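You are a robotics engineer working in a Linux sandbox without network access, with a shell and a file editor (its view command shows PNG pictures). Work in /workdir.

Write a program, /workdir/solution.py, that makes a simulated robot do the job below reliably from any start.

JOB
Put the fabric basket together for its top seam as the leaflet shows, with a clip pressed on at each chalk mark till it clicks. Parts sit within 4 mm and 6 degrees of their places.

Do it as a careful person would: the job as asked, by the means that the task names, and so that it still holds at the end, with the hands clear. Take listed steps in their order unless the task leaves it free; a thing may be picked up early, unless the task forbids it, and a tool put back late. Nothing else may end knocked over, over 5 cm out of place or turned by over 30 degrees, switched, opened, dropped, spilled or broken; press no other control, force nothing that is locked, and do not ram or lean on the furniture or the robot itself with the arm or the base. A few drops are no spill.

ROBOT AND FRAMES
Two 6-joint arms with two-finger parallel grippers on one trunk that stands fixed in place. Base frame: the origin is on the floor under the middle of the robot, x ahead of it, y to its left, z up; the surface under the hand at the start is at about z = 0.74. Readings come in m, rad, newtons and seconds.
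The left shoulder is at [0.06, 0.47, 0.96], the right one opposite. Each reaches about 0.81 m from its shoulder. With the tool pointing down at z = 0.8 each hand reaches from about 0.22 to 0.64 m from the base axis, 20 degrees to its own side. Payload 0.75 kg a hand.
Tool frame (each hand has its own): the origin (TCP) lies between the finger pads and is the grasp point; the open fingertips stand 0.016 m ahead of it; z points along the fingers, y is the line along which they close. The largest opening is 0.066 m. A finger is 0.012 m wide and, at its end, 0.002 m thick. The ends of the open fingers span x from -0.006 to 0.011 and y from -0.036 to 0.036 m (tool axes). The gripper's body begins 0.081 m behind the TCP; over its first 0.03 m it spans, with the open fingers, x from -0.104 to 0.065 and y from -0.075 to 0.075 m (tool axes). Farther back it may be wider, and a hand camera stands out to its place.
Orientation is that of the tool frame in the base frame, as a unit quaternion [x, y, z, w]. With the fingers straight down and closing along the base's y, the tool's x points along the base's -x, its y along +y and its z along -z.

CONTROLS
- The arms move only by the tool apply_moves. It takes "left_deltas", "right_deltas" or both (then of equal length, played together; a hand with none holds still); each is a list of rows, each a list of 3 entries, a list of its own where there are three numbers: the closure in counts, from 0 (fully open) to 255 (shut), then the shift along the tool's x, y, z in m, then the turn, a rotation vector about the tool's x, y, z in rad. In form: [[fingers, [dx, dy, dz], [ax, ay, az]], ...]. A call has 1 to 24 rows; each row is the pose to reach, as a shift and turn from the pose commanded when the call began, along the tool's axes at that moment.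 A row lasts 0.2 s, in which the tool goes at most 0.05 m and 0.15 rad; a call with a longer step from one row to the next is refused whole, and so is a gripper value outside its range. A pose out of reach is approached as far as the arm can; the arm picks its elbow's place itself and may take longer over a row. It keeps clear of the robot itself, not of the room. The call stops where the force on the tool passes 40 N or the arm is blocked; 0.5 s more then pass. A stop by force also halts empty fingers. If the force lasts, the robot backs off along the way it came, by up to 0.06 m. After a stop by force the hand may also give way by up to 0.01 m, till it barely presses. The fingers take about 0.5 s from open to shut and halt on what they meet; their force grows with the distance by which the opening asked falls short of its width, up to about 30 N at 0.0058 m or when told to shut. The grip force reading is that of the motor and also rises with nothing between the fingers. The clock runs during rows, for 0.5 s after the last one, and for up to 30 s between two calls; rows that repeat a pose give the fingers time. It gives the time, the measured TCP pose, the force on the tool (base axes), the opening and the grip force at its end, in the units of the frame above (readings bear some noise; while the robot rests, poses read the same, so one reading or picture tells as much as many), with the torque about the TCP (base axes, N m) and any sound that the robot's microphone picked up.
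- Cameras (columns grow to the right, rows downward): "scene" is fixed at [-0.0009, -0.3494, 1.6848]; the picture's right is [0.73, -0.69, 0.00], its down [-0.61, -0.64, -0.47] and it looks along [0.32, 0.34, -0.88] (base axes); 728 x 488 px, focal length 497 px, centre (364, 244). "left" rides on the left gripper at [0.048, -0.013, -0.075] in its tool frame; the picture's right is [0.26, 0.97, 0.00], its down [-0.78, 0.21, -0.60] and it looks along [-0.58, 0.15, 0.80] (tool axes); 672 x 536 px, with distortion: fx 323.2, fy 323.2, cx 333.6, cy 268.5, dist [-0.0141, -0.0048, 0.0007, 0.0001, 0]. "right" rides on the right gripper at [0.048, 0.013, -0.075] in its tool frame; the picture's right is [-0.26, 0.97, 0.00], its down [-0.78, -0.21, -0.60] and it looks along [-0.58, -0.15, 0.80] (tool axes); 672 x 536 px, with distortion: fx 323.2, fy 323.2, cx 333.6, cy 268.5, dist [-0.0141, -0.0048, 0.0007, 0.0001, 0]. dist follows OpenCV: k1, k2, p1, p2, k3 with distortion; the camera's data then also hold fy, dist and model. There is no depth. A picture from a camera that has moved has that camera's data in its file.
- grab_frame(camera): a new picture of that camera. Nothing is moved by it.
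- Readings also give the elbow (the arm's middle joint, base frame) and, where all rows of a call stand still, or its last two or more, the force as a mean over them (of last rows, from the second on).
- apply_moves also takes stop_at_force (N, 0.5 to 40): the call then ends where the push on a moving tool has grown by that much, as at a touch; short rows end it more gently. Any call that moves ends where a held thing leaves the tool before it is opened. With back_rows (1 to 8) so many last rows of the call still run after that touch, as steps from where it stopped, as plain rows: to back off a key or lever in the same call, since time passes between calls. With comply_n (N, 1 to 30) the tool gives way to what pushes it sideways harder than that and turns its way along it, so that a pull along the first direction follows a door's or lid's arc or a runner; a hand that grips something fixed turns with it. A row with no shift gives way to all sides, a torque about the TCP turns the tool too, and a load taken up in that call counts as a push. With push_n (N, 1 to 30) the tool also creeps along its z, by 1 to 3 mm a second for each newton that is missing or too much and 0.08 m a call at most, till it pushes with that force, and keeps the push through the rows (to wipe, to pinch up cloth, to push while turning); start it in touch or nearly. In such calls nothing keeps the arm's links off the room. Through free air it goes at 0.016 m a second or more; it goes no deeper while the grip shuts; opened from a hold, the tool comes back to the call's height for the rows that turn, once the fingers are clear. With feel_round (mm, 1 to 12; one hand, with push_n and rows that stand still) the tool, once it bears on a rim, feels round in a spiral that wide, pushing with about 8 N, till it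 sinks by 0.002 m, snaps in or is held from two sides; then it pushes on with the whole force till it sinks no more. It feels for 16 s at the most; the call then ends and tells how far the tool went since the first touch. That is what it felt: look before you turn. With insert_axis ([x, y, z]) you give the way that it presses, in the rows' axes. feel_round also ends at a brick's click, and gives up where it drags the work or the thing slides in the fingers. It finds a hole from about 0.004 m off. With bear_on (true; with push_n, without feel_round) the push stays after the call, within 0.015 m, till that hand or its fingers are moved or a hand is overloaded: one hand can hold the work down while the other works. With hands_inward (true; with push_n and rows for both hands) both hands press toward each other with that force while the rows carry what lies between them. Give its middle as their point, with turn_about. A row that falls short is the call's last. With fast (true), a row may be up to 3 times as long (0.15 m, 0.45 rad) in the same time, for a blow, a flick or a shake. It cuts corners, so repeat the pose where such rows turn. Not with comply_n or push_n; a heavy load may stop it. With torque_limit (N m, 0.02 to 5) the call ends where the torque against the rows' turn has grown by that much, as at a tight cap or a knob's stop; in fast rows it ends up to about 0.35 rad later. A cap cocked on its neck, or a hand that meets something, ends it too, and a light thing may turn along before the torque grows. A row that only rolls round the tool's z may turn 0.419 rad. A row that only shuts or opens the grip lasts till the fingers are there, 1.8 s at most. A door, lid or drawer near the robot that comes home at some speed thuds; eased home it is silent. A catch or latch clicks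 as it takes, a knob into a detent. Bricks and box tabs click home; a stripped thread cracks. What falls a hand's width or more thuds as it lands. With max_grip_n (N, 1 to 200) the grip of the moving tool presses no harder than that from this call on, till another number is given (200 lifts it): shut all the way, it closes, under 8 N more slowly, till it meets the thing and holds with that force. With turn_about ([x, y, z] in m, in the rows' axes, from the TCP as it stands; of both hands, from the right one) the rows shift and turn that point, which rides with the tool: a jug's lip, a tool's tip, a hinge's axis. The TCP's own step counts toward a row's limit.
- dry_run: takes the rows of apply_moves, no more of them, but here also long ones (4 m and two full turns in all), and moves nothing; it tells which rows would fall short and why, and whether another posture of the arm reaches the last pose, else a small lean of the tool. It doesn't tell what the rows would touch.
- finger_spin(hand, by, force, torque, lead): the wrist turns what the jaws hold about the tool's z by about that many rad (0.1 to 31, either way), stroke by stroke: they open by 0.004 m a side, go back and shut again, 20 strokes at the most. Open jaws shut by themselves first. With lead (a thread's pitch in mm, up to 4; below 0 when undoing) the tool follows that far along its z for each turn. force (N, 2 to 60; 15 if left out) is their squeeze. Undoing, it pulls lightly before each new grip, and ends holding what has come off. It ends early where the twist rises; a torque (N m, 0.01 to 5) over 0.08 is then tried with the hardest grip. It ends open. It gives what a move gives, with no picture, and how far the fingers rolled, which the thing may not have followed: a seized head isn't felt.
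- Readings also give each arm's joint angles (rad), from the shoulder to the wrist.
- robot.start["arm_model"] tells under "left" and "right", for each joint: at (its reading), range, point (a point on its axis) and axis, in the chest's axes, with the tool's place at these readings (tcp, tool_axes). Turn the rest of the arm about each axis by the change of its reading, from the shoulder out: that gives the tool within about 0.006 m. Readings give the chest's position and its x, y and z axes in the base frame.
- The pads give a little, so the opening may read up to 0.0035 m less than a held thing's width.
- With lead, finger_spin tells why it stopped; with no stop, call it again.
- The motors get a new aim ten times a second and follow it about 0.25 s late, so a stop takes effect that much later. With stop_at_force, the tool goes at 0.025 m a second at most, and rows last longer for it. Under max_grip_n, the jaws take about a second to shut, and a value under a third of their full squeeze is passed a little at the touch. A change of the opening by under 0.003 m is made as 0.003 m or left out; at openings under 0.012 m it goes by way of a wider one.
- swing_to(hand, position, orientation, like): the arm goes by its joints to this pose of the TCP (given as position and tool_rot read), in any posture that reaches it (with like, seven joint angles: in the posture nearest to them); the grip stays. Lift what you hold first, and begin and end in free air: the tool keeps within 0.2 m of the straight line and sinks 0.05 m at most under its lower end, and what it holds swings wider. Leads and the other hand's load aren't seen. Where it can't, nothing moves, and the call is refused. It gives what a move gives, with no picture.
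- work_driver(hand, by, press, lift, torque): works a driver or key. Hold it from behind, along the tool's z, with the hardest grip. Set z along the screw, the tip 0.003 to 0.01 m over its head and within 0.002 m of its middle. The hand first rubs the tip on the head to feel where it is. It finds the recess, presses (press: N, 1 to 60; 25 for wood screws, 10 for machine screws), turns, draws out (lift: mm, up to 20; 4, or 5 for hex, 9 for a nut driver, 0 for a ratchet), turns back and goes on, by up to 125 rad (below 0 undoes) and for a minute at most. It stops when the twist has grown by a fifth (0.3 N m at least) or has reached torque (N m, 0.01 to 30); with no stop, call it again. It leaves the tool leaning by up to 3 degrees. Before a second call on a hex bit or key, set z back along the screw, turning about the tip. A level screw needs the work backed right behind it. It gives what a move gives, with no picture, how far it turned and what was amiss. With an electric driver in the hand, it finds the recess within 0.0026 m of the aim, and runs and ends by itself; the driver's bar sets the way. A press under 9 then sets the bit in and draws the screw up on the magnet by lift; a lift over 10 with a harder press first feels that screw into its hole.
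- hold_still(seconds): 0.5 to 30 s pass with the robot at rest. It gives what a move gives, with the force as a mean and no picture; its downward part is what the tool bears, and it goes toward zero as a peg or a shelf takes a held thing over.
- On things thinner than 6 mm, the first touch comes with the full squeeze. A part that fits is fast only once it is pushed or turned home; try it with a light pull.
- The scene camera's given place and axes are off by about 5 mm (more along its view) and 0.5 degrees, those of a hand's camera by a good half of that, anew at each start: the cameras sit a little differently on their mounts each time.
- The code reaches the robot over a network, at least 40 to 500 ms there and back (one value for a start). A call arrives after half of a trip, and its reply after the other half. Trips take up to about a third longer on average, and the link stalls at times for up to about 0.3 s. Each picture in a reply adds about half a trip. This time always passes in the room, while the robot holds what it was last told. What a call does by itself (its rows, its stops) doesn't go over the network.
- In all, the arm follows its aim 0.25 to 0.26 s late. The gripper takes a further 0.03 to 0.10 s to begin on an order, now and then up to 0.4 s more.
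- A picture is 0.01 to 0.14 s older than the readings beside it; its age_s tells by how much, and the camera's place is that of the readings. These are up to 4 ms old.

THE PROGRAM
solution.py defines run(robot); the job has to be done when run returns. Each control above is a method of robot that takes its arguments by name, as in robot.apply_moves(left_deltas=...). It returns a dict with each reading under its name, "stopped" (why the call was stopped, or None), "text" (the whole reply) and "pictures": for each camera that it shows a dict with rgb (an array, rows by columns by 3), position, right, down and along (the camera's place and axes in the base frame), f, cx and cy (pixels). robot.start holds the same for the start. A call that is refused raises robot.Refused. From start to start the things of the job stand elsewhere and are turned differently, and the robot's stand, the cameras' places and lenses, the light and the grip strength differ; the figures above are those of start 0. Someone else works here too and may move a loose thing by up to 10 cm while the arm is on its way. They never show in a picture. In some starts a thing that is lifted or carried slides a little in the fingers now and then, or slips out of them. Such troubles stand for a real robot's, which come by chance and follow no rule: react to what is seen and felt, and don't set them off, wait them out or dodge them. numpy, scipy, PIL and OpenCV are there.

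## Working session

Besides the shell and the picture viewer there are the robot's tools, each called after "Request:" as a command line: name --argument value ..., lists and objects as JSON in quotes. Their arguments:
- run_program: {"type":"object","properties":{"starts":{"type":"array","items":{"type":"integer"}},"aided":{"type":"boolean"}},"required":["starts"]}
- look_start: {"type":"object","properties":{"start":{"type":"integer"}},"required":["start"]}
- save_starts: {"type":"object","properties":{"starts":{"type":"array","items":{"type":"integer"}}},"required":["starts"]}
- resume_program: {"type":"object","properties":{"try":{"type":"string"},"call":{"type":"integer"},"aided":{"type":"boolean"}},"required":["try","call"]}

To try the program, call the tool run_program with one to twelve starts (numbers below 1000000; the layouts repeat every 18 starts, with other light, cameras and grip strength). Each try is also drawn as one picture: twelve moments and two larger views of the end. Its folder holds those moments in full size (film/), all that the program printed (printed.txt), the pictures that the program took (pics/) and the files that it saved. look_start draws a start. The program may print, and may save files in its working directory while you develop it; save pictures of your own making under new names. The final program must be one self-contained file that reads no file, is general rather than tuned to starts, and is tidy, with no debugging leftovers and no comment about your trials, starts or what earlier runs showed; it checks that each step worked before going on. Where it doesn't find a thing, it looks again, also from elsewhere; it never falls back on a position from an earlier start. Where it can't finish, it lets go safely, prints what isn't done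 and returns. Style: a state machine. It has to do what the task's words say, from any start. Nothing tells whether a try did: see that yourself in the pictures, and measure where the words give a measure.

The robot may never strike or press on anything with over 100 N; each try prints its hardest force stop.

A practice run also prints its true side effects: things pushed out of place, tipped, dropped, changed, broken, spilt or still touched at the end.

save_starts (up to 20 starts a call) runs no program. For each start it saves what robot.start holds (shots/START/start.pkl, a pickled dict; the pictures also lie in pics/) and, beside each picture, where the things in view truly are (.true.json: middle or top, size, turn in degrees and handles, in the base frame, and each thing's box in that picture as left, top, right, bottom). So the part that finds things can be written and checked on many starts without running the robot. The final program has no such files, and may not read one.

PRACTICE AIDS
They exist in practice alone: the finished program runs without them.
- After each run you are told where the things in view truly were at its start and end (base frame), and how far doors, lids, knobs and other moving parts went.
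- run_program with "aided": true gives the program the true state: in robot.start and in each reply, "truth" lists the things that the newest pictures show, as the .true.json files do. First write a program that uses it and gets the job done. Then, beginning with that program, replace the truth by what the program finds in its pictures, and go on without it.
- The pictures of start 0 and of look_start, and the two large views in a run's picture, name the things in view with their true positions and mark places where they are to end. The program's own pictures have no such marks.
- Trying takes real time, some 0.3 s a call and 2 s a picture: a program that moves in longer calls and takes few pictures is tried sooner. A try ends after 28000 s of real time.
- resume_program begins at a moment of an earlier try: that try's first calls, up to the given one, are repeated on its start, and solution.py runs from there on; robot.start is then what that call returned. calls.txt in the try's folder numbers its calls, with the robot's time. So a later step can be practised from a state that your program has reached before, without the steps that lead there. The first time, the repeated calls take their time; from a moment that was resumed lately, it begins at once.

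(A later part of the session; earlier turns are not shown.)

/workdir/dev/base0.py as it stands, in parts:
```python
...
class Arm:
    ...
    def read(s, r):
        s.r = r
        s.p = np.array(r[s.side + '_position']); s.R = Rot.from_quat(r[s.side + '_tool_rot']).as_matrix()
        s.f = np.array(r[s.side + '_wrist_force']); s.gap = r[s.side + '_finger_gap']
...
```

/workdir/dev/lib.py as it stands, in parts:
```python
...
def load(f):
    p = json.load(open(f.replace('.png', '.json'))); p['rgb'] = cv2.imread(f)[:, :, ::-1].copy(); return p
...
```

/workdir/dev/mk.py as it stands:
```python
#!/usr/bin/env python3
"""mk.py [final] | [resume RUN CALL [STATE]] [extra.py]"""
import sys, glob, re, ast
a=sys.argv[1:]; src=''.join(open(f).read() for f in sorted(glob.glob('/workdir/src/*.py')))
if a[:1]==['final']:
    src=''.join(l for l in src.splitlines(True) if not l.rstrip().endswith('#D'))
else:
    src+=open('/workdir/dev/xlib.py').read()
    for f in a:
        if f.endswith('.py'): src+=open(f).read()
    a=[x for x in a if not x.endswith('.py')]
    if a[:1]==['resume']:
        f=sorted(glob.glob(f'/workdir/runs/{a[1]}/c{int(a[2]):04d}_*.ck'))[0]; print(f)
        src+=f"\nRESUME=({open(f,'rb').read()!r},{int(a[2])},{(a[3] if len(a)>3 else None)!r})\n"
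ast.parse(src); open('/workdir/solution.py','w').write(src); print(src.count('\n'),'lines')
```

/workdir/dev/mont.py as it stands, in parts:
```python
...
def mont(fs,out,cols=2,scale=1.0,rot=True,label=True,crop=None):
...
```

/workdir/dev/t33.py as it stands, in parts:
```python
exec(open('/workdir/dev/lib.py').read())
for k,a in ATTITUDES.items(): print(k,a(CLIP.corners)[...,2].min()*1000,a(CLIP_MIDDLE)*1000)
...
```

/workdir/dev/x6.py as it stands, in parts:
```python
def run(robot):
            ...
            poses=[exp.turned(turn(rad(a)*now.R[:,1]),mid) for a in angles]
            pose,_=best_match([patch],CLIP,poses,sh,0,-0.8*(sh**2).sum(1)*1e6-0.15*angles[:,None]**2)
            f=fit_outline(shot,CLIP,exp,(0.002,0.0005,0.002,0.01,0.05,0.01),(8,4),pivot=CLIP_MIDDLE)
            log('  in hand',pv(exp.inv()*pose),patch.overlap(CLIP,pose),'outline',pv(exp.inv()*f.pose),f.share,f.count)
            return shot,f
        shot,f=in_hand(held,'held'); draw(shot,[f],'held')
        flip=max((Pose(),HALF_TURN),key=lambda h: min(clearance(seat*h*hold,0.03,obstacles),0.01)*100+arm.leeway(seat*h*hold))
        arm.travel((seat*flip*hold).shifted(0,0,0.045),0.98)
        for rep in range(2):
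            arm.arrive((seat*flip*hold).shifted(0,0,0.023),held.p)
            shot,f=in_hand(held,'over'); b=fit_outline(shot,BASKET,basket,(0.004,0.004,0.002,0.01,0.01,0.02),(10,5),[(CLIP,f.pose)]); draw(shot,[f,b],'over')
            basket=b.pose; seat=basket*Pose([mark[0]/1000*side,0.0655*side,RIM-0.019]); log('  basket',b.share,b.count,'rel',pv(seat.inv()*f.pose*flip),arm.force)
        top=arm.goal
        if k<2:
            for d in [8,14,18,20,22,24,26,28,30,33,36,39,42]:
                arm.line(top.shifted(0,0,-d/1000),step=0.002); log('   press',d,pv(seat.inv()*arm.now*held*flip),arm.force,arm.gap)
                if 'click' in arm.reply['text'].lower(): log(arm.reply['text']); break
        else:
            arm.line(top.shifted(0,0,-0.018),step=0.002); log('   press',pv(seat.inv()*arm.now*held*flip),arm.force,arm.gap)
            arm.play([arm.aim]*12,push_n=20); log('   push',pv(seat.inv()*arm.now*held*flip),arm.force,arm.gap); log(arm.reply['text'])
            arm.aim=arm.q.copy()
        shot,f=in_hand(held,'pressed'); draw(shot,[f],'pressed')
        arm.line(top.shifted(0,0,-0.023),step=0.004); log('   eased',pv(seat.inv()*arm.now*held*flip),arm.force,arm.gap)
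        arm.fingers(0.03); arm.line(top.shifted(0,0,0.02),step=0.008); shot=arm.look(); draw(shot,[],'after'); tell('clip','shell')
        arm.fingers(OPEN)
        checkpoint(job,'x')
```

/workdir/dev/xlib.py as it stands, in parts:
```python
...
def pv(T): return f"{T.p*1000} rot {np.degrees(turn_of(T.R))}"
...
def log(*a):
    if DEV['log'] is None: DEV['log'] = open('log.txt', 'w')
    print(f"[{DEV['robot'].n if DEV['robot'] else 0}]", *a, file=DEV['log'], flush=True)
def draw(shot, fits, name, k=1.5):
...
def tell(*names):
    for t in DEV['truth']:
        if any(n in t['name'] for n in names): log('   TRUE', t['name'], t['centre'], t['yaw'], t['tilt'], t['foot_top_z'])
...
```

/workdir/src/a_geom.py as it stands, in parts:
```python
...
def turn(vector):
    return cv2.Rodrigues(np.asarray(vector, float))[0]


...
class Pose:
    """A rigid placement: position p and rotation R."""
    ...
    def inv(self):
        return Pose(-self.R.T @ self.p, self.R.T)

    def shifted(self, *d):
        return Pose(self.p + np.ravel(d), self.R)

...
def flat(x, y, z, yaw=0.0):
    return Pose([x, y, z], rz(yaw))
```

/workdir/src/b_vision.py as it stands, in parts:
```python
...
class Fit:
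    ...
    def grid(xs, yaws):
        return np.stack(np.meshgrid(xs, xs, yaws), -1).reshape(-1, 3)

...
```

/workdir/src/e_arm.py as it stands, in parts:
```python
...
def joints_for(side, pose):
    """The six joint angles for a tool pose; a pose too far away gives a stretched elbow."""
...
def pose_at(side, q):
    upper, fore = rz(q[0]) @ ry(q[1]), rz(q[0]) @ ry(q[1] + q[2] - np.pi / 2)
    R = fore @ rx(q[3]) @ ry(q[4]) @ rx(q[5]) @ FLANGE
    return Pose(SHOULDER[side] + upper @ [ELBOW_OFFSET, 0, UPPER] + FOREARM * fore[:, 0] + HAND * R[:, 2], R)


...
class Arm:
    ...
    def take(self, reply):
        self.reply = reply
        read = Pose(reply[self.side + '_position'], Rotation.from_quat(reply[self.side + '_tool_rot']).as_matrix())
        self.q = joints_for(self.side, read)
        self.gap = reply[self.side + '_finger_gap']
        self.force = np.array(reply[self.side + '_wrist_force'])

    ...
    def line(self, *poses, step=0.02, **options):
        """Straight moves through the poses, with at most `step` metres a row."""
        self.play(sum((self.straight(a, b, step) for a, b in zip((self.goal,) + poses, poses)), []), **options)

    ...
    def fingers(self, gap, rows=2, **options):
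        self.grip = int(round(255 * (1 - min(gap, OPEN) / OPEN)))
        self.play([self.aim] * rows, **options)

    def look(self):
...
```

```bash
cd /workdir && cut -c1-260 runs/017_start0/log.txt
```

```text
[237] [ 401.09 -219.05  740.  ] yaw -1.4 lean [0. 0.]
[237] [[ 278.03 -371.21  761.  ]
 [ 247.98 -226.02  761.  ]
 [ 273.18 -249.71  761.  ]
 [ 367.79 -384.35  761.  ]
 [ 245.84  -96.78  761.  ]
 [ 355.85 -246.13  761.  ]
 [ 331.1  -160.79  761.  ]
 [ 709.54   10.92  761.  ]
 [ 709.43   34.29  761.  ]
 [1028.02   38.85  761.  ]
 [ 893.42  219.03  761.  ]]
[242]       match [('upright', 92, 13, np.float32(0.91)), ('upright', 96, 13, np.float32(0.9)), ('upright', 84, 13, np.float32(0.88)), ('upright', 67, 13, np.float32(0.82)), ('upright', 111, 13, np.float32(0.82)), ('upright', 54, 13, np.float32(0.79))]
[242] upright [ 349.35 -246.63  753.  ] yaw 91.5 lean [0. 0.] 0.91354394
[242] clear 0.00887473036559996
[246] [ 351.35 -246.63  753.  ] yaw 91.5 lean [0. 0.] 0.8660391
[247]       stroke [0.71 3.67 0.17] [12.06  1.7  -3.8 ]
[248]       stroke [2.05 1.29 0.34] [ 2.05 -2.3  -3.76]
[249]       stroke [ 0.55 -0.2   0.5 ] [ 0.05 -0.22  0.11]
[250] gap 0.0109 [ 0.07  0.37 -0.87] rot [ 0.06  0.21 -0.11]
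[252]   in hand [0.  0.  0.5] rot [0. 0. 0.] 0.83131045 outline [-1.04 -0.25  0.99] rot [0.09 1.71 0.17] 0.746031746031746 47
[255]       stroke [-4.92 -3.12 -2.02] [-12.98   8.99   2.58]
[256]       stroke [-0.26 -0.27  0.17] [-0.2   0.41  0.61]
[257]   in hand [-1.  0.  2.] rot [0. 0. 0.] 0.875164 outline [-0.51 -0.43  0.96] rot [-0.18  0.27  0.03] 0.95 57
[257]   basket 0.7063492063492064 89 rel [-0.75  0.51 23.48] rot [-0.55 -0.03 -0.09] [-0.3  0.5  3.2]
[258]       stroke [1.09 0.85 0.49] [0.27 0.06 0.01]
[259]       stroke [ 2.31 -0.12  0.72] [ 2.2  -3.62  0.12]
[260]       stroke [-0.45 -0.    0.29] [ 0.05 -0.07 -0.04]
[261]   in hand [-0.5  0.   1. ] rot [0. 0. 0.] 0.86669886 outline [-0.59 -0.3   1.05] rot [-0.02  0.34  0.12] 0.9333333333333333 56
[261]   basket 0.7235772357723578 89 rel [-0.39 -0.07 23.15] rot [-0.06  0.38  0.27] [-2.4  0.2  1.7]
[262]    press 8 [ 3.09  0.73 16.3 ] rot [ 0.09 -0.42  0.18] [1.5 0.  2.7] 0.0109
[263]    press 14 [ 3.28  0.38 10.84] rot [ 0.11 -0.3   0.09] [1.4 0.3 3.1] 0.0109
[264]    press 18 [3.64 0.62 6.75] rot [ 0.13 -0.41  0.11] [1.4 1.1 3.5] 0.0109
[265]    press 20 [3.63 0.63 4.56] rot [ 0.13 -0.41  0.12] [ 0.7 -0.2  3.8] 0.0109
[266]    press 22 [3.22 0.54 3.07] rot [ 0.14 -0.41  0.13] [0.9 1.  3.4] 0.0109
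[267]    press 24 [3.31 0.65 1.18] rot [ 0.15 -0.41  0.14] [1.3 0.5 2.4] 0.0109
[268]    press 26 [ 3.6   0.48 -1.11] rot [ 0.15 -0.41  0.15] [1.5 0.8 2.5] 0.0109
[269]    press 28 [ 3.26  0.57 -1.72] rot [ 0.27 -0.52  0.16] [0.9 0.6 7.1] 0.0109
[270]    press 30 [ 3.74  0.69 -1.93] rot [ 0.27 -0.63  0.16] [-1.5  0.7 12. ] 0.0109
[271]    press 33 [ 4.77  1.12 -2.56] rot [ 0.39 -0.98  0.17] [-2.  -0.1 18.5] 0.0109
[272]    press 36 [ 5.95  1.15 -2.86] rot [ 0.39 -1.09  0.17] [-6.  -0.8 22.3] 0.0109
[273]    press 39 [ 7.38  1.61 -2.88] rot [ 0.4  -1.55  0.3 ] [-5.1 -0.9 25.7] 0.0109
[274]    press 42 [ 8.82  1.75 -3.3 ] rot [ 0.51 -1.89  0.19] [-5.5 -1.4 27.2] 0.0109
[275]   in hand [ 0.63 -0.    1.01] rot [ 0. -2. -0.] 0.85358423 outline [-1.35  0.01  1.73] rot [0.24 1.16 0.09] 0.639344262295082 39
[276]    eased [ 2.52  0.46 -2.39] rot [ 0.04 -0.29  0.27] [1.8 1.2 1.6] 0.0109
[279]    TRUE basket shell [0.441, -0.474, 0.79] 179.0 0 [0.74, 0.84]
[279]    TRUE binding clip [0.325, 0.012, 0.749] -173.0 99 [0.738, 0.759]
[279]    TRUE binding clip [0.328, -0.159, 0.764] 86.0 0 [0.748, 0.781]
[279]    TRUE binding clip [0.421, -0.409, 0.837] 179.0 1 [0.821, 0.854]
[279]    TRUE binding clip [0.373, -0.384, 0.749] -9.0 99 [0.738, 0.759]
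[279]    TRUE binding clip [0.245, -0.09, 0.756] -21.0 0 [0.74, 0.773]
[279]    TRUE binding clip [0.247, -0.223, 0.756] 89.0 0 [0.74, 0.773]
[279]    TRUE binding clip [0.271, -0.245, 0.764] -6.0 0 [0.748, 0.781]
[280] STATE x t=533
[286]       match [('upright', -6, 8, np.float32(0.91)), ('upright', 172, 8, np.float32(0.9)), ('upright', 6, 8, np.float32(0.86)), ('upright', 159, 8, np.float32(0.82)), ('upright', 80, 8, np.float32(0.66)), ('on its head', -4, 8, np.float32(0.69))]
[286] upright [ 268.68 -249.71  748.  ] yaw -6.0 lean [0. 0.] 0.90648824
[286] clear 0.010964122034417097
[290] [ 270.68 -249.71  748.  ] yaw -6.0 lean [0. 0.] 0.8678911
[291]       stroke [-2.87 -0.46 -0.8 ] [3.21 9.   0.47]
[292]       stroke [ 0.18  1.19 -0.01] [ 3.15 -1.32 -4.8 ]
[293]       stroke [1.27 0.99 0.49] [ 3.32 -2.05 -0.76]
[294] gap 0.0109 [-0.78 -0.97 -1.17] rot [-0.28  0.09  0.09]
[296]   in hand [0.37 0.   1.51] rot [-0.  2.  0.] 0.8521151 outline [ 1.24 -0.14  0.96] rot [-0.04  0.52 -0.01] 0.7931034482758621 46
[298]       stroke [-2.15 -4.14 -1.01] [-14.25   1.34  -6.41]
[299]       stroke [-0.37 -1.   -0.19] [-0.55  0.29  1.27]
[300]       stroke [0.16 0.18 0.2 ] [-0.54  0.26  1.19]
[301]   in hand [1.5 0.  1.5] rot [0. 0. 0.] 0.8662098 outline [0.85 0.08 1.67] rot [0.19 0.65 0.05] 0.9482758620689655 55
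[301]   basket 0.6138613861386139 62 rel [-0.69 -0.24 24.15] rot [ 0.34  0.77 -0.23] [0.7 0.1 2.9]
[302]       stroke [3.14 0.3  1.17] [ -0.99 -12.21   3.05]
[303]       stroke [-0.35  0.39 -0.29] [ 0.38  1.47 -0.24]
[304]   in hand [1.5 0.  1.5] rot [0. 0. 0.] 0.86754376 outline [0.86 0.05 1.63] rot [0.16 0.71 0.06] 0.9491525423728814 56
[304]   basket 0.6055045871559633 66 rel [ 1.38 -0.28 25.58] rot [0.15 0.51 0.15] [-2.7  0.3  1.6]
[305]    press 8 [ 3.37  0.08 17.42] rot [ 0.13 -0.65  0.13] [1.9 1.1 2.8] 0.0109
[306]    press 14 [ 3.59  0.03 11.34] rot [ 0.15 -0.76  0.16] [1.8 0.9 3.6] 0.0109
[307]    press 18 [3.68 0.15 7.96] rot [ 0.16 -0.64  0.17] [1.3 0.2 2.7] 0.0109
[308]    press 20 [3.45 0.06 5.38] rot [ 0.17 -0.64  0.19] [1.7 0.4 3. ] 0.0109
[309]    press 22 [3.44 0.07 3.98] rot [ 0.17 -0.64  0.19] [1.3 0.6 2.5] 0.0109
[310]    press 24 [3.61 0.09 1.19] rot [ 0.18 -0.64  0.32] [2.3 0.6 3. ] 0.0109
[311]    press 26 [ 3.39  0.1  -0.9 ] rot [ 0.19 -0.64  0.33] [ 2.  -0.3  2.3] 0.0109
[312]    press 28 [ 3.56  0.12 -2.  ] rot [ 0.19 -0.75  0.34] [0.4 0.  4.7] 0.0109
[313]    press 30 [ 3.94  0.14 -2.21] rot [ 0.19 -0.86  0.34] [ 0.5 -0.6  8.1] 0.0109
[314]    press 33 [ 4.68  0.36 -2.63] rot [ 0.31 -1.09  0.35] [-2.7 -0.3 13.7] 0.0109
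[315]    press 36 [ 5.75  0.29 -2.64] rot [ 0.31 -1.32  0.35] [-2.5  0.1 18.6] 0.0109
[316]    press 39 [ 7.01  0.83 -2.96] rot [ 0.31 -1.55  0.36] [-4.2 -0.2 21.8] 0.0109
[317]    press 42 [ 8.44  0.89 -3.28] rot [ 0.31 -2.01  0.37] [-4.8 -1.2 26.3] 0.0109
[318]   in hand [1.5 0.  1.5] rot [0. 0. 0.] 0.84014285 outline [ 0.44 -0.05  1.56] rot [0.25 1.44 0.15] 0.7457627118644068 44
[319]    eased [ 2.39  0.18 -2.28] rot [ 0.19 -0.52  0.34] [0.5 1.4 1.3] 0.0109
[322]    TRUE basket shell [0.443, -0.474, 0.79] 179.0 0 [0.74, 0.84]
[322]    TRUE binding clip [0.325, 0.012, 0.749] -173.0 99 [0.738, 0.759]
[322]    TRUE binding clip [0.328, -0.159, 0.764] 86.0 0 [0.748, 0.781]
[322]    TRUE binding clip [0.422, -0.409, 0.837] 179.0 1 [0.821, 0.854]
[322]    TRUE binding clip [0.373, -0.384, 0.749] -9.0 99 [0.738, 0.759]
[322]    TRUE binding clip [0.245, -0.09, 0.756] -21.0 0 [0.74, 0.773]
[322]    TRUE binding clip [0.247, -0.223, 0.756] 89.0 0 [0.74, 0.773]
[322]    TRUE binding clip [0.466, -0.41, 0.837] -1.0 1 [0.821, 0.854]
[323] STATE x t=601
[329]       match [('upright', 88, 0, np.float32(0.71)), ('upright', 1, 0, np.float32(0.64)), ('upright', 82, 0, np.float32(0.7)), ('upright', 96, 0, np.float32(0.71)), ('upright', 174, 0, np.float32(0.65)), ('upright', 6, 0, np.float32(0.63))]
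[329] upright [ 245.98 -227.02  740.  ] yaw 88.5 lean [0. 0.] 0.71355504
[329] clear 0.016499999999999966
[333] [ 246.48 -226.52  740.  ] yaw 88.5 lean [0. 0.] 0.881092
[334]       stroke [-0.97  2.88 -0.18] [ 0.1   4.46 -4.87]
[335]       stroke [0.33 1.29 0.15] [4.68 3.44 1.97]
[336]       stroke [-0.33  0.42  0.27] [ 0.29 -0.03  0.11]
[337] gap 0.0109 [-0.41 -0.78 -0.53] rot [-0.06  0.16  0.07]
[339]   in hand [ 2.63  0.   -0.49] rot [-0. -2.  0.] 0.8077022 outline [1.31 0.43 0.09] rot [ 0.21 -0.77 -0.13] 0.7049180327868853 43
[342]       stroke [-2.96 -5.83 -0.56] [-12.75   3.63  -1.12]
[343]       stroke [-1.42 -1.29 -0.39] [-3.2   0.58 -1.49]
[344]       stroke [-0.19  0.81 -0.36] [ 0.2   0.91 -0.25]
[345]   in hand [0.5 0.  0. ] rot [0. 0. 0.] 0.8381511 outline [0.83 0.52 0.48] rot [ 0.4  -0.19 -0.1 ] 0.7049180327868853 43
[345]   basket 0.5980392156862745 61 rel [-0.46 -0.06 23.99] rot [ 0.24 -0.42  0.16] [-0.1  0.9  2.6]
[346]       stroke [2.2  0.9  0.98] [ 0.83 -1.32 -1.44]
[347]       stroke [ 0.96 -0.37  0.43] [ 1.31 -1.97 -3.09]
[348]       stroke [0.3  0.03 0.05] [-0. -0.  0.]
[349]   in hand [0.5 0.  0. ] rot [0. 0. 0.] 0.83960396 outline [0.84 0.46 0.33] rot [ 0.36 -0.17 -0.08] 0.6721311475409836 41
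[349]   basket 0.5882352941176471 60 rel [ 0.84  0.78 23.39] rot [ 0.41 -0.01 -0.21] [-2.6 -0.2  1.3]
[350]    press [3.83 0.55 8.04] rot [ 0.2  -0.41 -0.05] [0.3 1.  2.9] 0.0109
[351]    push [ 8.96  1.64 -2.65] rot [ 0.57 -1.79 -0.32] [-3.6 -0.1 21.3] 0.0109
[351] time_s: 663.5
left_position: [0.2759, 0.4259, 1.0138]
left_tool_rot: [0.01, 1.0, 0.008, -0.01]
left_wrist_force: [-0.2, 0.3, -0.2]
left_mean force: [-0.01, 0.1, 0.11]
left_ft_torque: [0.0, -0.01, 0.0]
left_finger_gap: 0.066
left_gripper_force: 0.0
left_joint angles: [0.213, -0.435, 0.0, 2.15, -0.012, 1.447, 0.194]
left_elbow: [-0.01, 0.485, 1.257]
right_position: [0.5174, -0.4101, 0.8628]
right_tool_rot: [0.04, 0.999, 0.024, 0.02]
right_wrist_force: [-3.6, -0.1, 21.3]
right_mean force: [-1.9, -0.21, 17.87]
right_ft_torque: [-0.2, -0.02, -0.11]
right_finger_gap: 0.0109
right_gripper_force: 29.5
right_joint angles: [0.113, 0.461, 0.0, 1.595, 0.047, 1.038, 0.169]
right_elbow: [0.2459, -0.449, 1.2021]
right joints allow a turn about the tool's z of: [2.793, -3.142]
chest position: [-0.0005, -0.0, 0.9601]
chest axes: [[1.0, 0.0, 0.0005], [0.0, 1.0, -0.0003], [-0.0005, 0.0003, 1.0]]
[352]   in hand [-0.63  0.    1.01] rot [-0.  2. -0.] 0.86448383 outline [-0.58 -0.09  1.08] rot [0.19 2.01 0.14] 0.8064516129032258 50
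[353]    eased [ 5.18  0.76 -2.82] rot [-0.01 -0.76 -0.22] [-1.2  0.7 14.2] 0.0109
[356]    TRUE basket shell [0.444, -0.473, 0.79] 178.0 0 [0.74, 0.84]
[356]    TRUE binding clip [0.325, 0.012, 0.749] -173.0 99 [0.738, 0.759]
[356]    TRUE binding clip [0.329, -0.159, 0.764] 86.0 0 [0.748, 0.781]
[356]    TRUE binding clip [0.425, -0.408, 0.837] 178.0 1 [0.821, 0.854]
[356]    TRUE binding clip [0.373, -0.383, 0.748] -9.0 96 [0.739, 0.758]
[356]    TRUE binding clip [0.245, -0.09, 0.756] -21.0 0 [0.74, 0.773]
[356]    TRUE binding clip [0.509, -0.409, 0.838] -2.0 0 [0.821, 0.854]
[356]    TRUE binding clip [0.468, -0.409, 0.837] -2.0 1 [0.821, 0.854]
[357] STATE x t=670
```

```bash
cd /workdir && grep -h '##' runs/*/log.txt | head; grep -v 'apply_moves$\|grab_frame$' runs/017_start0/calls.txt | head; python3 dev/mont.py -c 3 -s 0.5 runs/017_start0/d0261_over.jpg runs/017_start0/d0275_pressed.jpg runs/017_start0/d0279_after.jpg runs/017_start0/d0349_over.jpg runs/017_start0/d0352_pressed.jpg runs/017_start0/d0356_after.jpg
```

```text
(no output)
```

View /workdir/v/a.png

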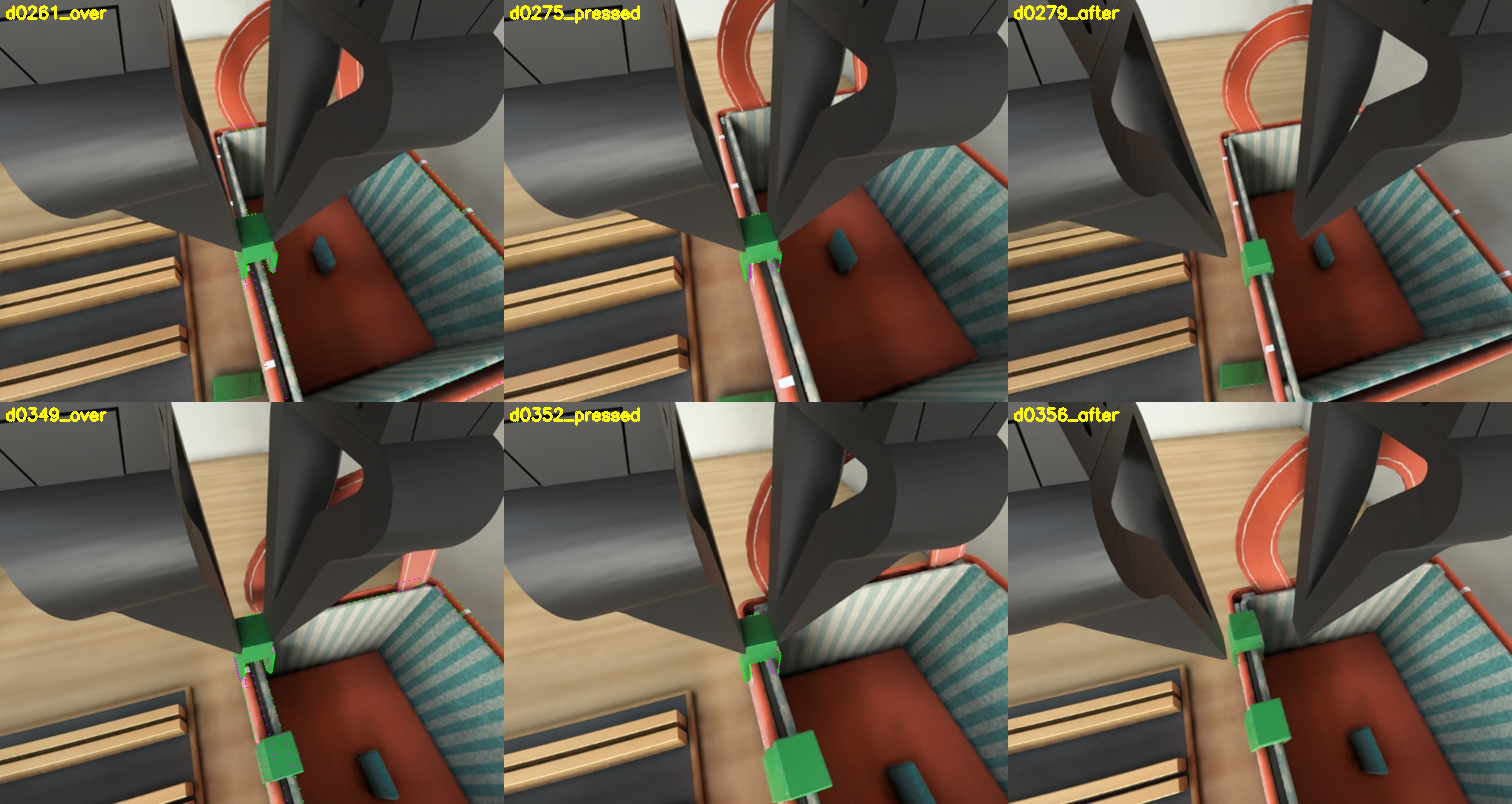

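```bash
cd /workdir && cat > dev/t34.py <<'E'
exec(open('/workdir/dev/lib.py').read())
M=pickle.load(open('runs/017_start0/moves.pkl','rb'))
import matplotlib; matplotlib.use('Agg'); import matplotlib.pyplot as plt
path=np.vstack([M[0][2][:1]]+[m[2][1:] for m in M]); ends=np.cumsum([len(m[2])-1 for m in M])
# distance travelled since the last reversal (with small hysteresis)
fig,ax=plt.subplots(2,3,figsize=(15,8))
for j in range(6):
    z=path[0,j]; w=0.03; tr=[]
    d=0; start=z; run=[]; ext=z
    for v in path[:,j]:
        if d>=0 and v<ext-0.001: d=-1; start=ext; ext=v
        elif d<=0 and v>ext+0.001: d=1; start=ext; ext=v
        ext=max(ext,v) if d>0 else min(ext,v)
        run.append(v-start)
    run=np.array(run)[ends]; lag=np.array([m[2][-1,j]-m[3][j] for m in M]); F=np.array([m[4][2] for m in M]); ok=F<4.5
    a=ax.flat[j]; a.scatter(np.arcsinh(run[ok]/0.01),1000*lag[ok],c=[m[0] for m,o in zip(M,ok) if o],s=14); a.set_title(f'q{j+1}'); a.grid()
plt.tight_layout(); plt.savefig('v/a.png',dpi=80)
for m in M:
    if 262<=m[0]<=274: print(m[0],1000*(m[2][-1]-m[3]),m[4],m[3])
E
python3 dev/t34.py
```

```text
Traceback (most recent call last):
  File "/workdir/dev/t34.py", line 3, in <module>
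    import matplotlib; matplotlib.use('Agg'); import matplotlib.pyplot as plt
    ^^^^^^^^^^^^^^^^^
ModuleNotFoundError: No module named 'matplotlib'
```

View /workdir/v/a.png

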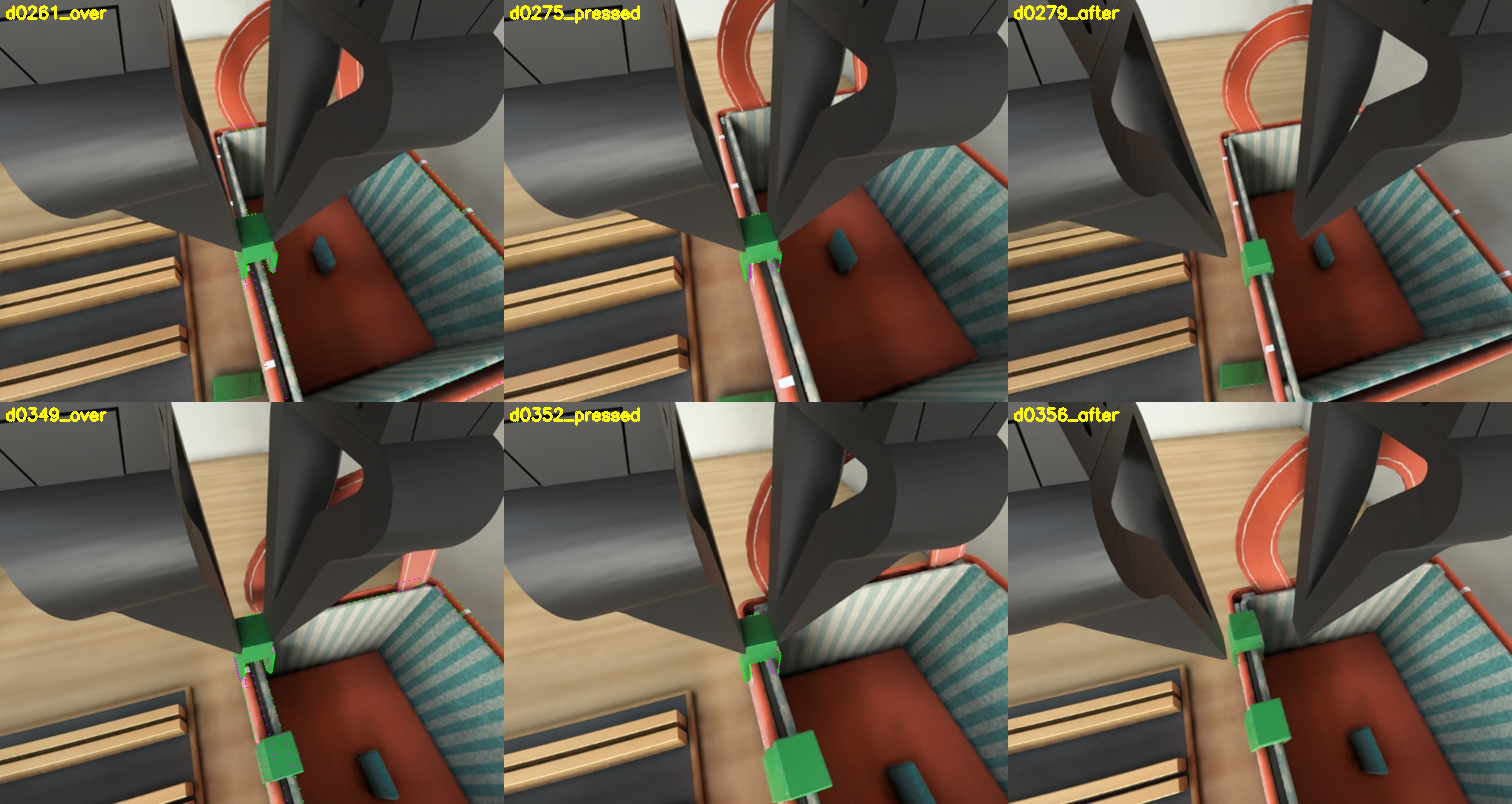

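```bash
cd /workdir && cat >> dev/lib.py <<'E'
def scatter(x,y,c=None,title='',size=(420,300),xr=None,yr=None):
    im=np.full((size[1],size[0],3),255,np.uint8); xr=xr or (min(x),max(x)); yr=yr or (min(y),max(y))
    f=lambda a,b:(int(30+(a-xr[0])/(xr[1]-xr[0]+1e-12)*(size[0]-40)),int(size[1]-20-(b-yr[0])/(yr[1]-yr[0]+1e-12)*(size[1]-40)))
    for r,ax in ((xr,0),(yr,1)):
        st=10**np.floor(np.log10((r[1]-r[0])/2.5+1e-12)); st*=[k for k in (1,2,5,10) if (r[1]-r[0])/(st*k)<9][0]
        for v in np.arange(np.ceil(r[0]/st)*st,r[1],st):
            a,b=(f(v,yr[0]),f(v,yr[1])) if ax==0 else (f(xr[0],v),f(xr[1],v)); cv2.line(im,a,b,(120,)*3 if abs(v)<1e-9 else (225,)*3); cv2.putText(im,f'{v:g}'[:6],(a[0]-8,a[1]+14) if ax==0 else (0,a[1]+4),0,0.35,(0,0,0))
    c=np.zeros(len(x)) if c is None else np.array(c,float); col=cv2.applyColorMap((255*(c-c.min())/(np.ptp(c)+1e-12)).astype(np.uint8)[:,None],cv2.COLORMAP_JET)[:,0]
    for a,b,k in zip(x,y,col): cv2.circle(im,f(a,b),2,(k*0.85).tolist(),-1)
    cv2.putText(im,title,(40,14),0,0.45,(0,0,0)); return im
E
cat > dev/t34.py <<'E'
exec(open('/workdir/dev/lib.py').read())
M=pickle.load(open('runs/017_start0/moves.pkl','rb'))
path=np.vstack([M[0][2][:1]]+[m[2][1:] for m in M]); ends=np.cumsum([len(m[2])-1 for m in M]); ims=[]
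for j in range(6):
    z=path[0,j]; d=0; start=z; run=[]; ext=z
    for v in path[:,j]:
        if d>=0 and v<ext-0.001: d=-1; start=ext; ext=v
        elif d<=0 and v>ext+0.001: d=1; start=ext; ext=v
        ext=max(ext,v) if d>0 else min(ext,v)
        run.append(v-start)
    run=np.array(run)[ends]; lag=np.array([m[2][-1,j]-m[3][j] for m in M]); F=np.array([m[4][2] for m in M]); ok=F<4.5
    ims.append(scatter(np.arcsinh(run[ok]/0.01),1000*lag[ok],[m[0] for m,o in zip(M,ok) if o],f'q{j+1}'))
mont(ims,'v/a.png',3,1,False)
for m in M:
    if 258<=m[0]<=274: print(m[0],1000*(m[2][-1]-m[3]),m[4],1000*(m[3]-M[20][3]))
print(M[20][3])
E
python3 dev/t34.py
```

```text
258 [-4.36  8.71  2.62 -4.06 -1.98 -3.54] [0.3 0.7 3.2] [  1.88 -31.19   2.05  -5.17  31.66   5.75]
259 [-5.11  7.02 -0.36 -5.32 -5.12 -3.71] [-2.4 -0.4  0.7] [  4.15 -27.97  -0.61  -3.63  38.91   7.32]
260 [-4.96  4.87  1.1  -5.03 -3.76 -1.9 ] [-2.4  0.2  1.7] [  1.89 -24.75  -8.72  -2.18  39.64   2.38]
262 [-4.45  6.33  7.83 -6.19 -3.77 -0.22] [1.5 0.  2.7] [  1.38 -11.72  -4.67  -0.86  14.39   0.41]
263 [-3.07  5.86 10.8  -6.92 -8.27 -0.04] [1.4 0.3 3.1] [0. 0. 0. 0. 0. 0.]
264 [-3.69  6.11 10.22 -6.84 -5.95 -0.3 ] [1.4 1.1 3.5] [  0.61   7.44   5.45   0.   -14.88   0.11]
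265 [-3.69  5.85  9.89 -7.01 -5.37 -0.  ] [ 0.7 -0.2  3.8] [  0.61  11.59   8.16   0.22 -21.73  -0.26]
266 [-3.57  8.05  8.72 -7.13 -6.41  0.32] [0.9 1.  3.4] [  0.5   13.32  11.65   0.39 -26.94  -0.66]
267 [-3.8   8.06  9.21 -7.26 -6.91  0.32] [1.3 0.5 2.4] [  0.73  17.28  13.45   0.57 -32.7   -0.74]
268 [-3.15  6.88  9.86 -7.45 -6.41  1.28] [1.5 0.8 2.5] [  0.08  22.47  15.04   0.8  -39.44  -1.78]
269 [-2.44 12.04  7.82 -9.61 -7.27  3.37] [0.9 0.6 7.1] [ -0.64  21.35  19.28   3.   -44.82  -3.95]
270 [ -2.74  15.67   9.81  -9.19 -10.91   2.83] [-1.5  0.7 12. ] [ -0.33  21.79  19.44   2.64 -47.42  -3.49]
271 [ -2.75  21.72  10.54 -10.55 -11.45   3.76] [-2.  -0.1 18.5] [ -0.32  21.92  21.87   4.07 -56.2   -4.55]
272 [ -2.52  25.5   16.09 -10.1  -18.81   3.69] [-6.  -0.8 22.3] [ -0.55  24.4   19.36   3.69 -58.15  -4.6 ]
273 [ -3.93  32.88  17.29  -8.49 -19.47   3.42] [-5.1 -0.9 25.7] [  0.85  23.35  21.12   2.17 -66.77  -4.45]
274 [ -3.    38.58  19.35  -9.82 -21.     3.25] [-5.5 -1.4 27.2] [ -0.08  24.06  21.92   3.58 -74.51  -4.41]
[0.14 0.2  1.95 0.04 0.97 0.19]
```

View /workdir/v/a.png

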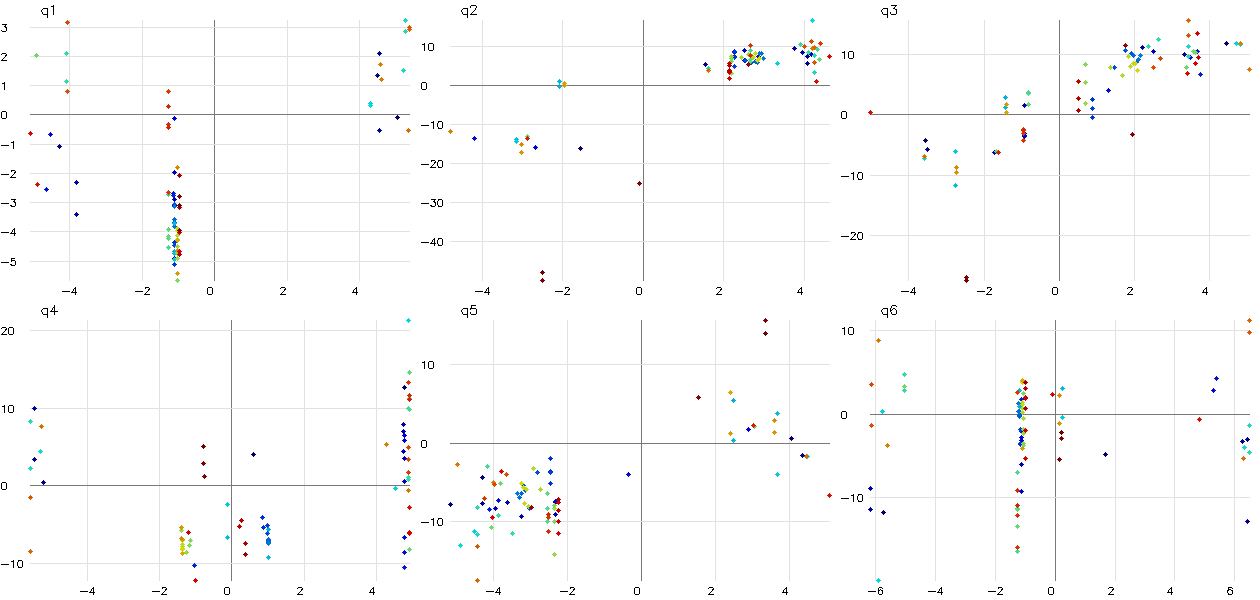

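```bash
cd /workdir && cat > dev/t35.py <<'E'
exec(open('/workdir/dev/lib.py').read())
M=pickle.load(open(sys.argv[1],'rb')); side=sys.argv[2] if len(sys.argv)>2 else 'right'
M=[m for m in M if m[1]==side]
use=[i for i in range(1,len(M)) if M[i][4][2]<4.5 and M[i-1][4][2]<4.5 and abs(M[i][4][2])<6 and np.abs(M[i][2][0]-M[i-1][2][-1]).max()<1e-6 and M[i][0]<350]
def true_aims(A,x):
    E=Pose(x[:3],turn(x[3:6])); c=Pose([0.35,-0.3,0.9])
    return np.array([joints_for(side,c*E*c.inv()*pose_at(side,a)) for a in A[-14:]])
def res(x,full=False):
    f=x[6:12]; out=[]
    for i in use:
        A=true_aims(M[i][2],x); q=M[i-1][3].copy() if len(M[i][2])<=14 else A[0].copy()
        for a in A:
            b=np.array([0,x[12]*np.sin(a[1]+0.5),x[13]*np.sin(a[1]+a[2]),0,0,0]); q=np.clip(q,a-b-f,a-b+f)
        out.append(M[i][3]-q)
    return np.array(out) if full else 1000*np.ravel(out)
r=least_squares(res,np.r_[np.zeros(6),0.003,0.01,0.008,0.006,0.005,0.006,0,0],loss='soft_l1',x_scale=0.001,max_nfev=12,diff_step=None)
print('E',r.x[:6]*1000,'f',r.x[6:12]*1000,'sag',r.x[12:]*1000); R=res(r.x,True)*1000; print('rms',R.std(0),'mad',np.median(np.abs(R),0))
sp=np.array([np.abs(M[i][2][-1]-M[i][2][-2]).max() for i in use]); print('slow',R[sp<0.03].std(0),(sp<0.03).sum(),'fast',R[sp>=0.03].std(0))
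ims=[]
for j in range(6):
    v=np.array([M[i][2][-1,j]-M[i][2][-2,j] for i in use]); lag=np.array([true_aims(M[i][2],r.x)[-1,j]-M[i][3][j] for i in use])
    ims.append(scatter(np.arcsinh(v/0.001),1000*lag,[M[i][0] for i in use],f'q{j+1} lag vs last step'))
mont(ims,'v/a.png',3,1,False)
E
time python3 dev/t35.py runs/017_start0/moves.pkl
```

```text
E [  2.36   1.84   4.6    6.75 -10.92  -1.04] f [ 2.77 11.08  8.46  3.01  3.68  2.34] sag [-16.24  -8.75]
rms [1.43 2.42 2.   4.03 2.89 5.1 ] mad [0.74 1.04 1.14 1.77 1.72 2.4 ]
slow [1.13 1.53 1.64 2.73 2.36 4.15] 57 fast [1.83 3.9  2.82 6.34 3.77 7.06]
real	0m14.897s
user	0m14.964s
sys	0m0.100s
```

View /workdir/v/a.png

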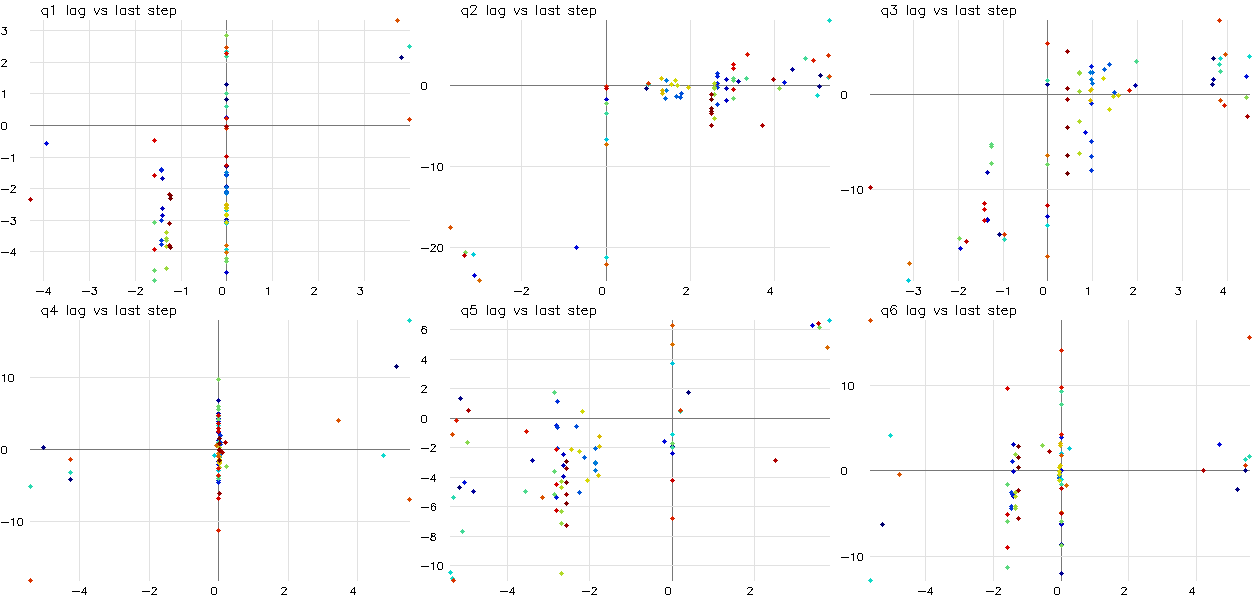

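```bash
cd /workdir && python3 - <<'E'
s=open('dev/x6.py').read()
a=s.index("        top=arm.goal")
s=s[:a]+'''        top=arm.goal
        def say(w):
            log('  ',w,pv(seat.inv()*arm.now*held*flip),arm.force,arm.gap,[l for l in arm.reply['text'].split('\\n') if not l.startswith(('left','right','chest','time'))],[k for k in arm.reply if not k.startswith(('left','right','chest','time'))])
        for d in [12,22,28,34,40,45,49]:
            try: arm.line(top.shifted(-0.0035-max(0,d-28)*0.0003,0,-d/1000),step=0.002)
            except Blocked as e: log(e); break
            say(f'press {d}')
        arm.take(arm.robot.hold_still(seconds=2)); say('hold')
        arm.line(top.shifted(-0.003,0,-0.02),step=0.003); say('ease')
        arm.line(top.shifted(-0.003,0,-0.005),step=0.003); say('pull')
        shot=arm.look(); draw(shot,[],'pulled'); tell('clip','shell')
        arm.line(top.shifted(-0.003,0,-0.027),step=0.002); say('down')
        arm.fingers(0.03); say('open'); arm.line(top.shifted(0,0,0.005),step=0.008); arm.fingers(0)
        for d in [12,20,26,32,37]:
            try: arm.line(top.shifted(-0.0035-max(0,d-20)*0.0003,0,-d/1000),step=0.002)
            except Blocked as e: log(e); break
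            say(f'top {d}')
        arm.line(top.shifted(0,0,0.02),step=0.008); shot=arm.look(); draw(shot,[],'after'); tell('clip','shell')
        break
'''
s=s.replace("for rep in range(2):","for rep in range(1):")
open('dev/x7.py','w').write(s)
E
python3 dev/mk.py resume 015_start0 235 dev/x7.py
```

```text
/workdir/runs/015_start0/c0235_take_sheet.ck
1390 lines
```

Request:
resume_program --try "015_start0" --call 235 --aided true

```text
start 0: the program ran to its end; ended at 540 s after 44 calls; force stops 1, the hardest at 44 N; side effects: none; picture: runs/018_start0/film.png
truly, at the start (base frame, m): basket shell middle [0.435, 0.065, 0.79], turned -92.0 degrees; striped lining middle [0.47, 0.367, 0.796], turned -99.0 degrees; base pad middle [0.322, 0.39, 0.765], turned -99.0 degrees; long stiffener middle [0.523, -0.148, 0.794], turned -90.0 degrees; short stiffener middle [0.522, -0.3, 0.777], turned -90.0 degrees; basket handle middle [0.419, -0.138, 0.8], turned -90.0 degrees; long stiffener middle [0.473, -0.148, 0.794], turned -90.0 degrees; short stiffener middle [0.472, -0.3, 0.777], turned -90.0 degrees; basket handle middle [0.419, -0.282, 0.8], turned -90.0 degrees; binding clip middle [0.325, 0.012, 0.749], turned -173.0 degrees; binding clip middle [0.335, -0.157, 0.764], turned 87.0 degrees; binding clip middle [0.359, -0.24, 0.769], turned -90.0 degrees; binding clip middle [0.367, -0.354, 0.764], turned 47.0 degrees; binding clip middle [0.245, -0.09, 0.756], turned -21.0 degrees; binding clip middle [0.25, -0.223, 0.756], turned 94.0 degrees; binding clip middle [0.279, -0.244, 0.764], turned -5.0 degrees
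truly, at the end (base frame, m): basket shell middle [0.437, -0.473, 0.79], turned 179.0 degrees; striped lining middle [0.437, -0.473, 0.792], turned 179.0 degrees; base pad middle [0.437, -0.473, 0.765], turned 179.0 degrees; basket handle middle [0.414, -0.142, 0.8], turned -91.0 degrees; long stiffener middle [0.439, -0.408, 0.79], turned -1.0 degrees; basket handle middle [0.526, -0.466, 0.87], turned -91.0 degrees; binding clip middle [0.325, 0.012, 0.749], turned -173.0 degrees; binding clip middle [0.328, -0.159, 0.764], turned 86.0 degrees; binding clip middle [0.417, -0.407, 0.838], turned 179.0 degrees; binding clip middle [0.373, -0.384, 0.749], turned -9.0 degrees; binding clip middle [0.245, -0.09, 0.756], turned -21.0 degrees; binding clip middle [0.247, -0.223, 0.756], turned 89.0 degrees; binding clip middle [0.271, -0.245, 0.764], turned -6.0 degrees; binding clip middle [0.278, -0.368, 0.756], turned -27.0 degrees; basket parts board middle [0.4, -0.213, 0.756], turned -91.0 degrees; basket parts board middle [0.397, 0.378, 0.744], turned -99.0 degrees
```

```bash
cd /workdir; grep -v stroke runs/018_start0/log.txt | tail -n +19 | grep -v 'TRUE binding clip .0.[23]' | cut -c1-220
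```

```text
[252]   in hand [-1.  0.  1.] rot [0. 0. 0.] 0.83555263 outline [-1.02 -0.21  0.55] rot [0.01 0.32 0.05] 0.6984126984126984 44
[257]   in hand [-1.5  0.   1.5] rot [0. 0. 0.] 0.88171494 outline [-0.81 -0.43  0.18] rot [-0.19  0.05  0.05] 0.967741935483871 60
[257]   basket 0.72 90 rel [-1.08  0.27 23.19] rot [-0.65 -0.01  0.1 ] [0.8 0.  2.7]
[258]    press 12 [-3.07  0.41 11.17] rot [-0.41 -0.05  0.12] [1.  0.8 3.2] 0.0109 [] ['stopped', 'text', 'truth', 'pictures']
[259]    press 22 [-2.94  0.59  0.93] rot [-0.49 -0.04  0.18] [1.1 1.1 2.8] 0.0109 [] ['stopped', 'text', 'truth', 'pictures']
[260]    press 28 [-1.83  0.73 -1.49] rot [-0.37 -0.38  0.19] [ 0.6 -0.5 14.1] 0.0109 [] ['stopped', 'text', 'truth', 'pictures']
[261]    press 34 [ 1.53  0.66 -1.35] rot [-0.25 -1.3  -0.02] [ 1.1 -0.8 23. ] 0.0109 ['heard: snap'] ['stopped', 'text', 'heard', 'truth', 'pictures']
[262]    press 40 [ 2.87  0.86 -3.78] rot [-0.12 -2.1   0.01] [ 2.  -0.2 27.6] 0.0109 [] ['stopped', 'text', 'truth', 'pictures']
[263]    press 45 [ 3.79  0.83 -5.39] rot [-0.11 -2.56  0.03] [-0.3 -2.  32.6] 0.0109 [] ['stopped', 'text', 'truth', 'pictures']
[264]    press 49 [ 4.68  1.2  -7.31] rot [ 0.02 -3.13 -0.06] [-3.3 -0.9 35.3] 0.0109 [] ['stopped', 'text', 'truth', 'pictures']
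[265]    hold [ 5.24  1.23 -7.51] rot [ 0.02 -3.36 -0.17] [ 1.2 -0.1 37.1] 0.0109 [] ['stopped', 'text', 'truth', 'pictures']
[266]    ease [-9.58 -1.12 -4.42] rot [-0.82  0.99  0.19] [-3.7 -0.4 -3.6] 0.0109 [] ['stopped', 'text', 'truth', 'pictures']
[267]    pull [-12.32  -1.55   2.96] rot [-1.08  2.12 -0.1 ] [ 0.4  0.4 -7.5] 0.0109 [] ['stopped', 'text', 'truth', 'pictures']
[268]    TRUE basket shell [0.425, -0.476, 0.799] 180.0 3 [0.744, 0.853]
[268]    TRUE binding clip [0.407, -0.411, 0.848] 179.0 2 [0.831, 0.864]
[269]    down [-3.47  0.71 -5.03] rot [-0.47  0.07  0.09] [0.2 0.1 2.6] 0.0109 [] ['stopped', 'text', 'truth', 'pictures']
[270]    open [-2.92  0.85 -5.25] rot [-0.47 -0.27  0.1 ] [1.9 1.1 2.9] 0.0299 [] ['stopped', 'text', 'truth', 'pictures']
[273]    top 12 [-3.75  0.11 11.48] rot [-0.53 -0.05  0.12] [1.  0.  3.1] 0.0 [] ['stopped', 'text', 'truth', 'pictures']
[274]    top 20 [-2.92  0.28  4.8 ] rot [-0.51 -0.16  0.05] [ 0.4 -0.1 11. ] 0.0 [] ['stopped', 'text', 'truth', 'pictures']
[275]    top 26 [-2.03  0.23  4.56] rot [-0.39 -0.73  0.06] [-3.  -1.2 22.7] 0.0 [] ['stopped', 'text', 'truth', 'pictures']
[276]    top 32 [-0.77  0.59  4.21] rot [-0.26 -1.53  0.2 ] [-5.2 -1.8 32.1] 0.0 [] ['stopped', 'text', 'truth', 'pictures']
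[277]    ## stopped in row 3 (right hand): the force on the tool passed its limit at 44 N (the readings are from after the stop); the commanded pose is now the measured one []
[277] stopped in row 3 (right hand): the force on the tool passed its limit at 44 N (the readings are from after the stop); the commanded pose is now the measured one
[279]    TRUE basket shell [0.437, -0.473, 0.79] 179.0 0 [0.74, 0.84]
[279]    TRUE binding clip [0.417, -0.407, 0.838] 179.0 0 [0.821, 0.854]
```

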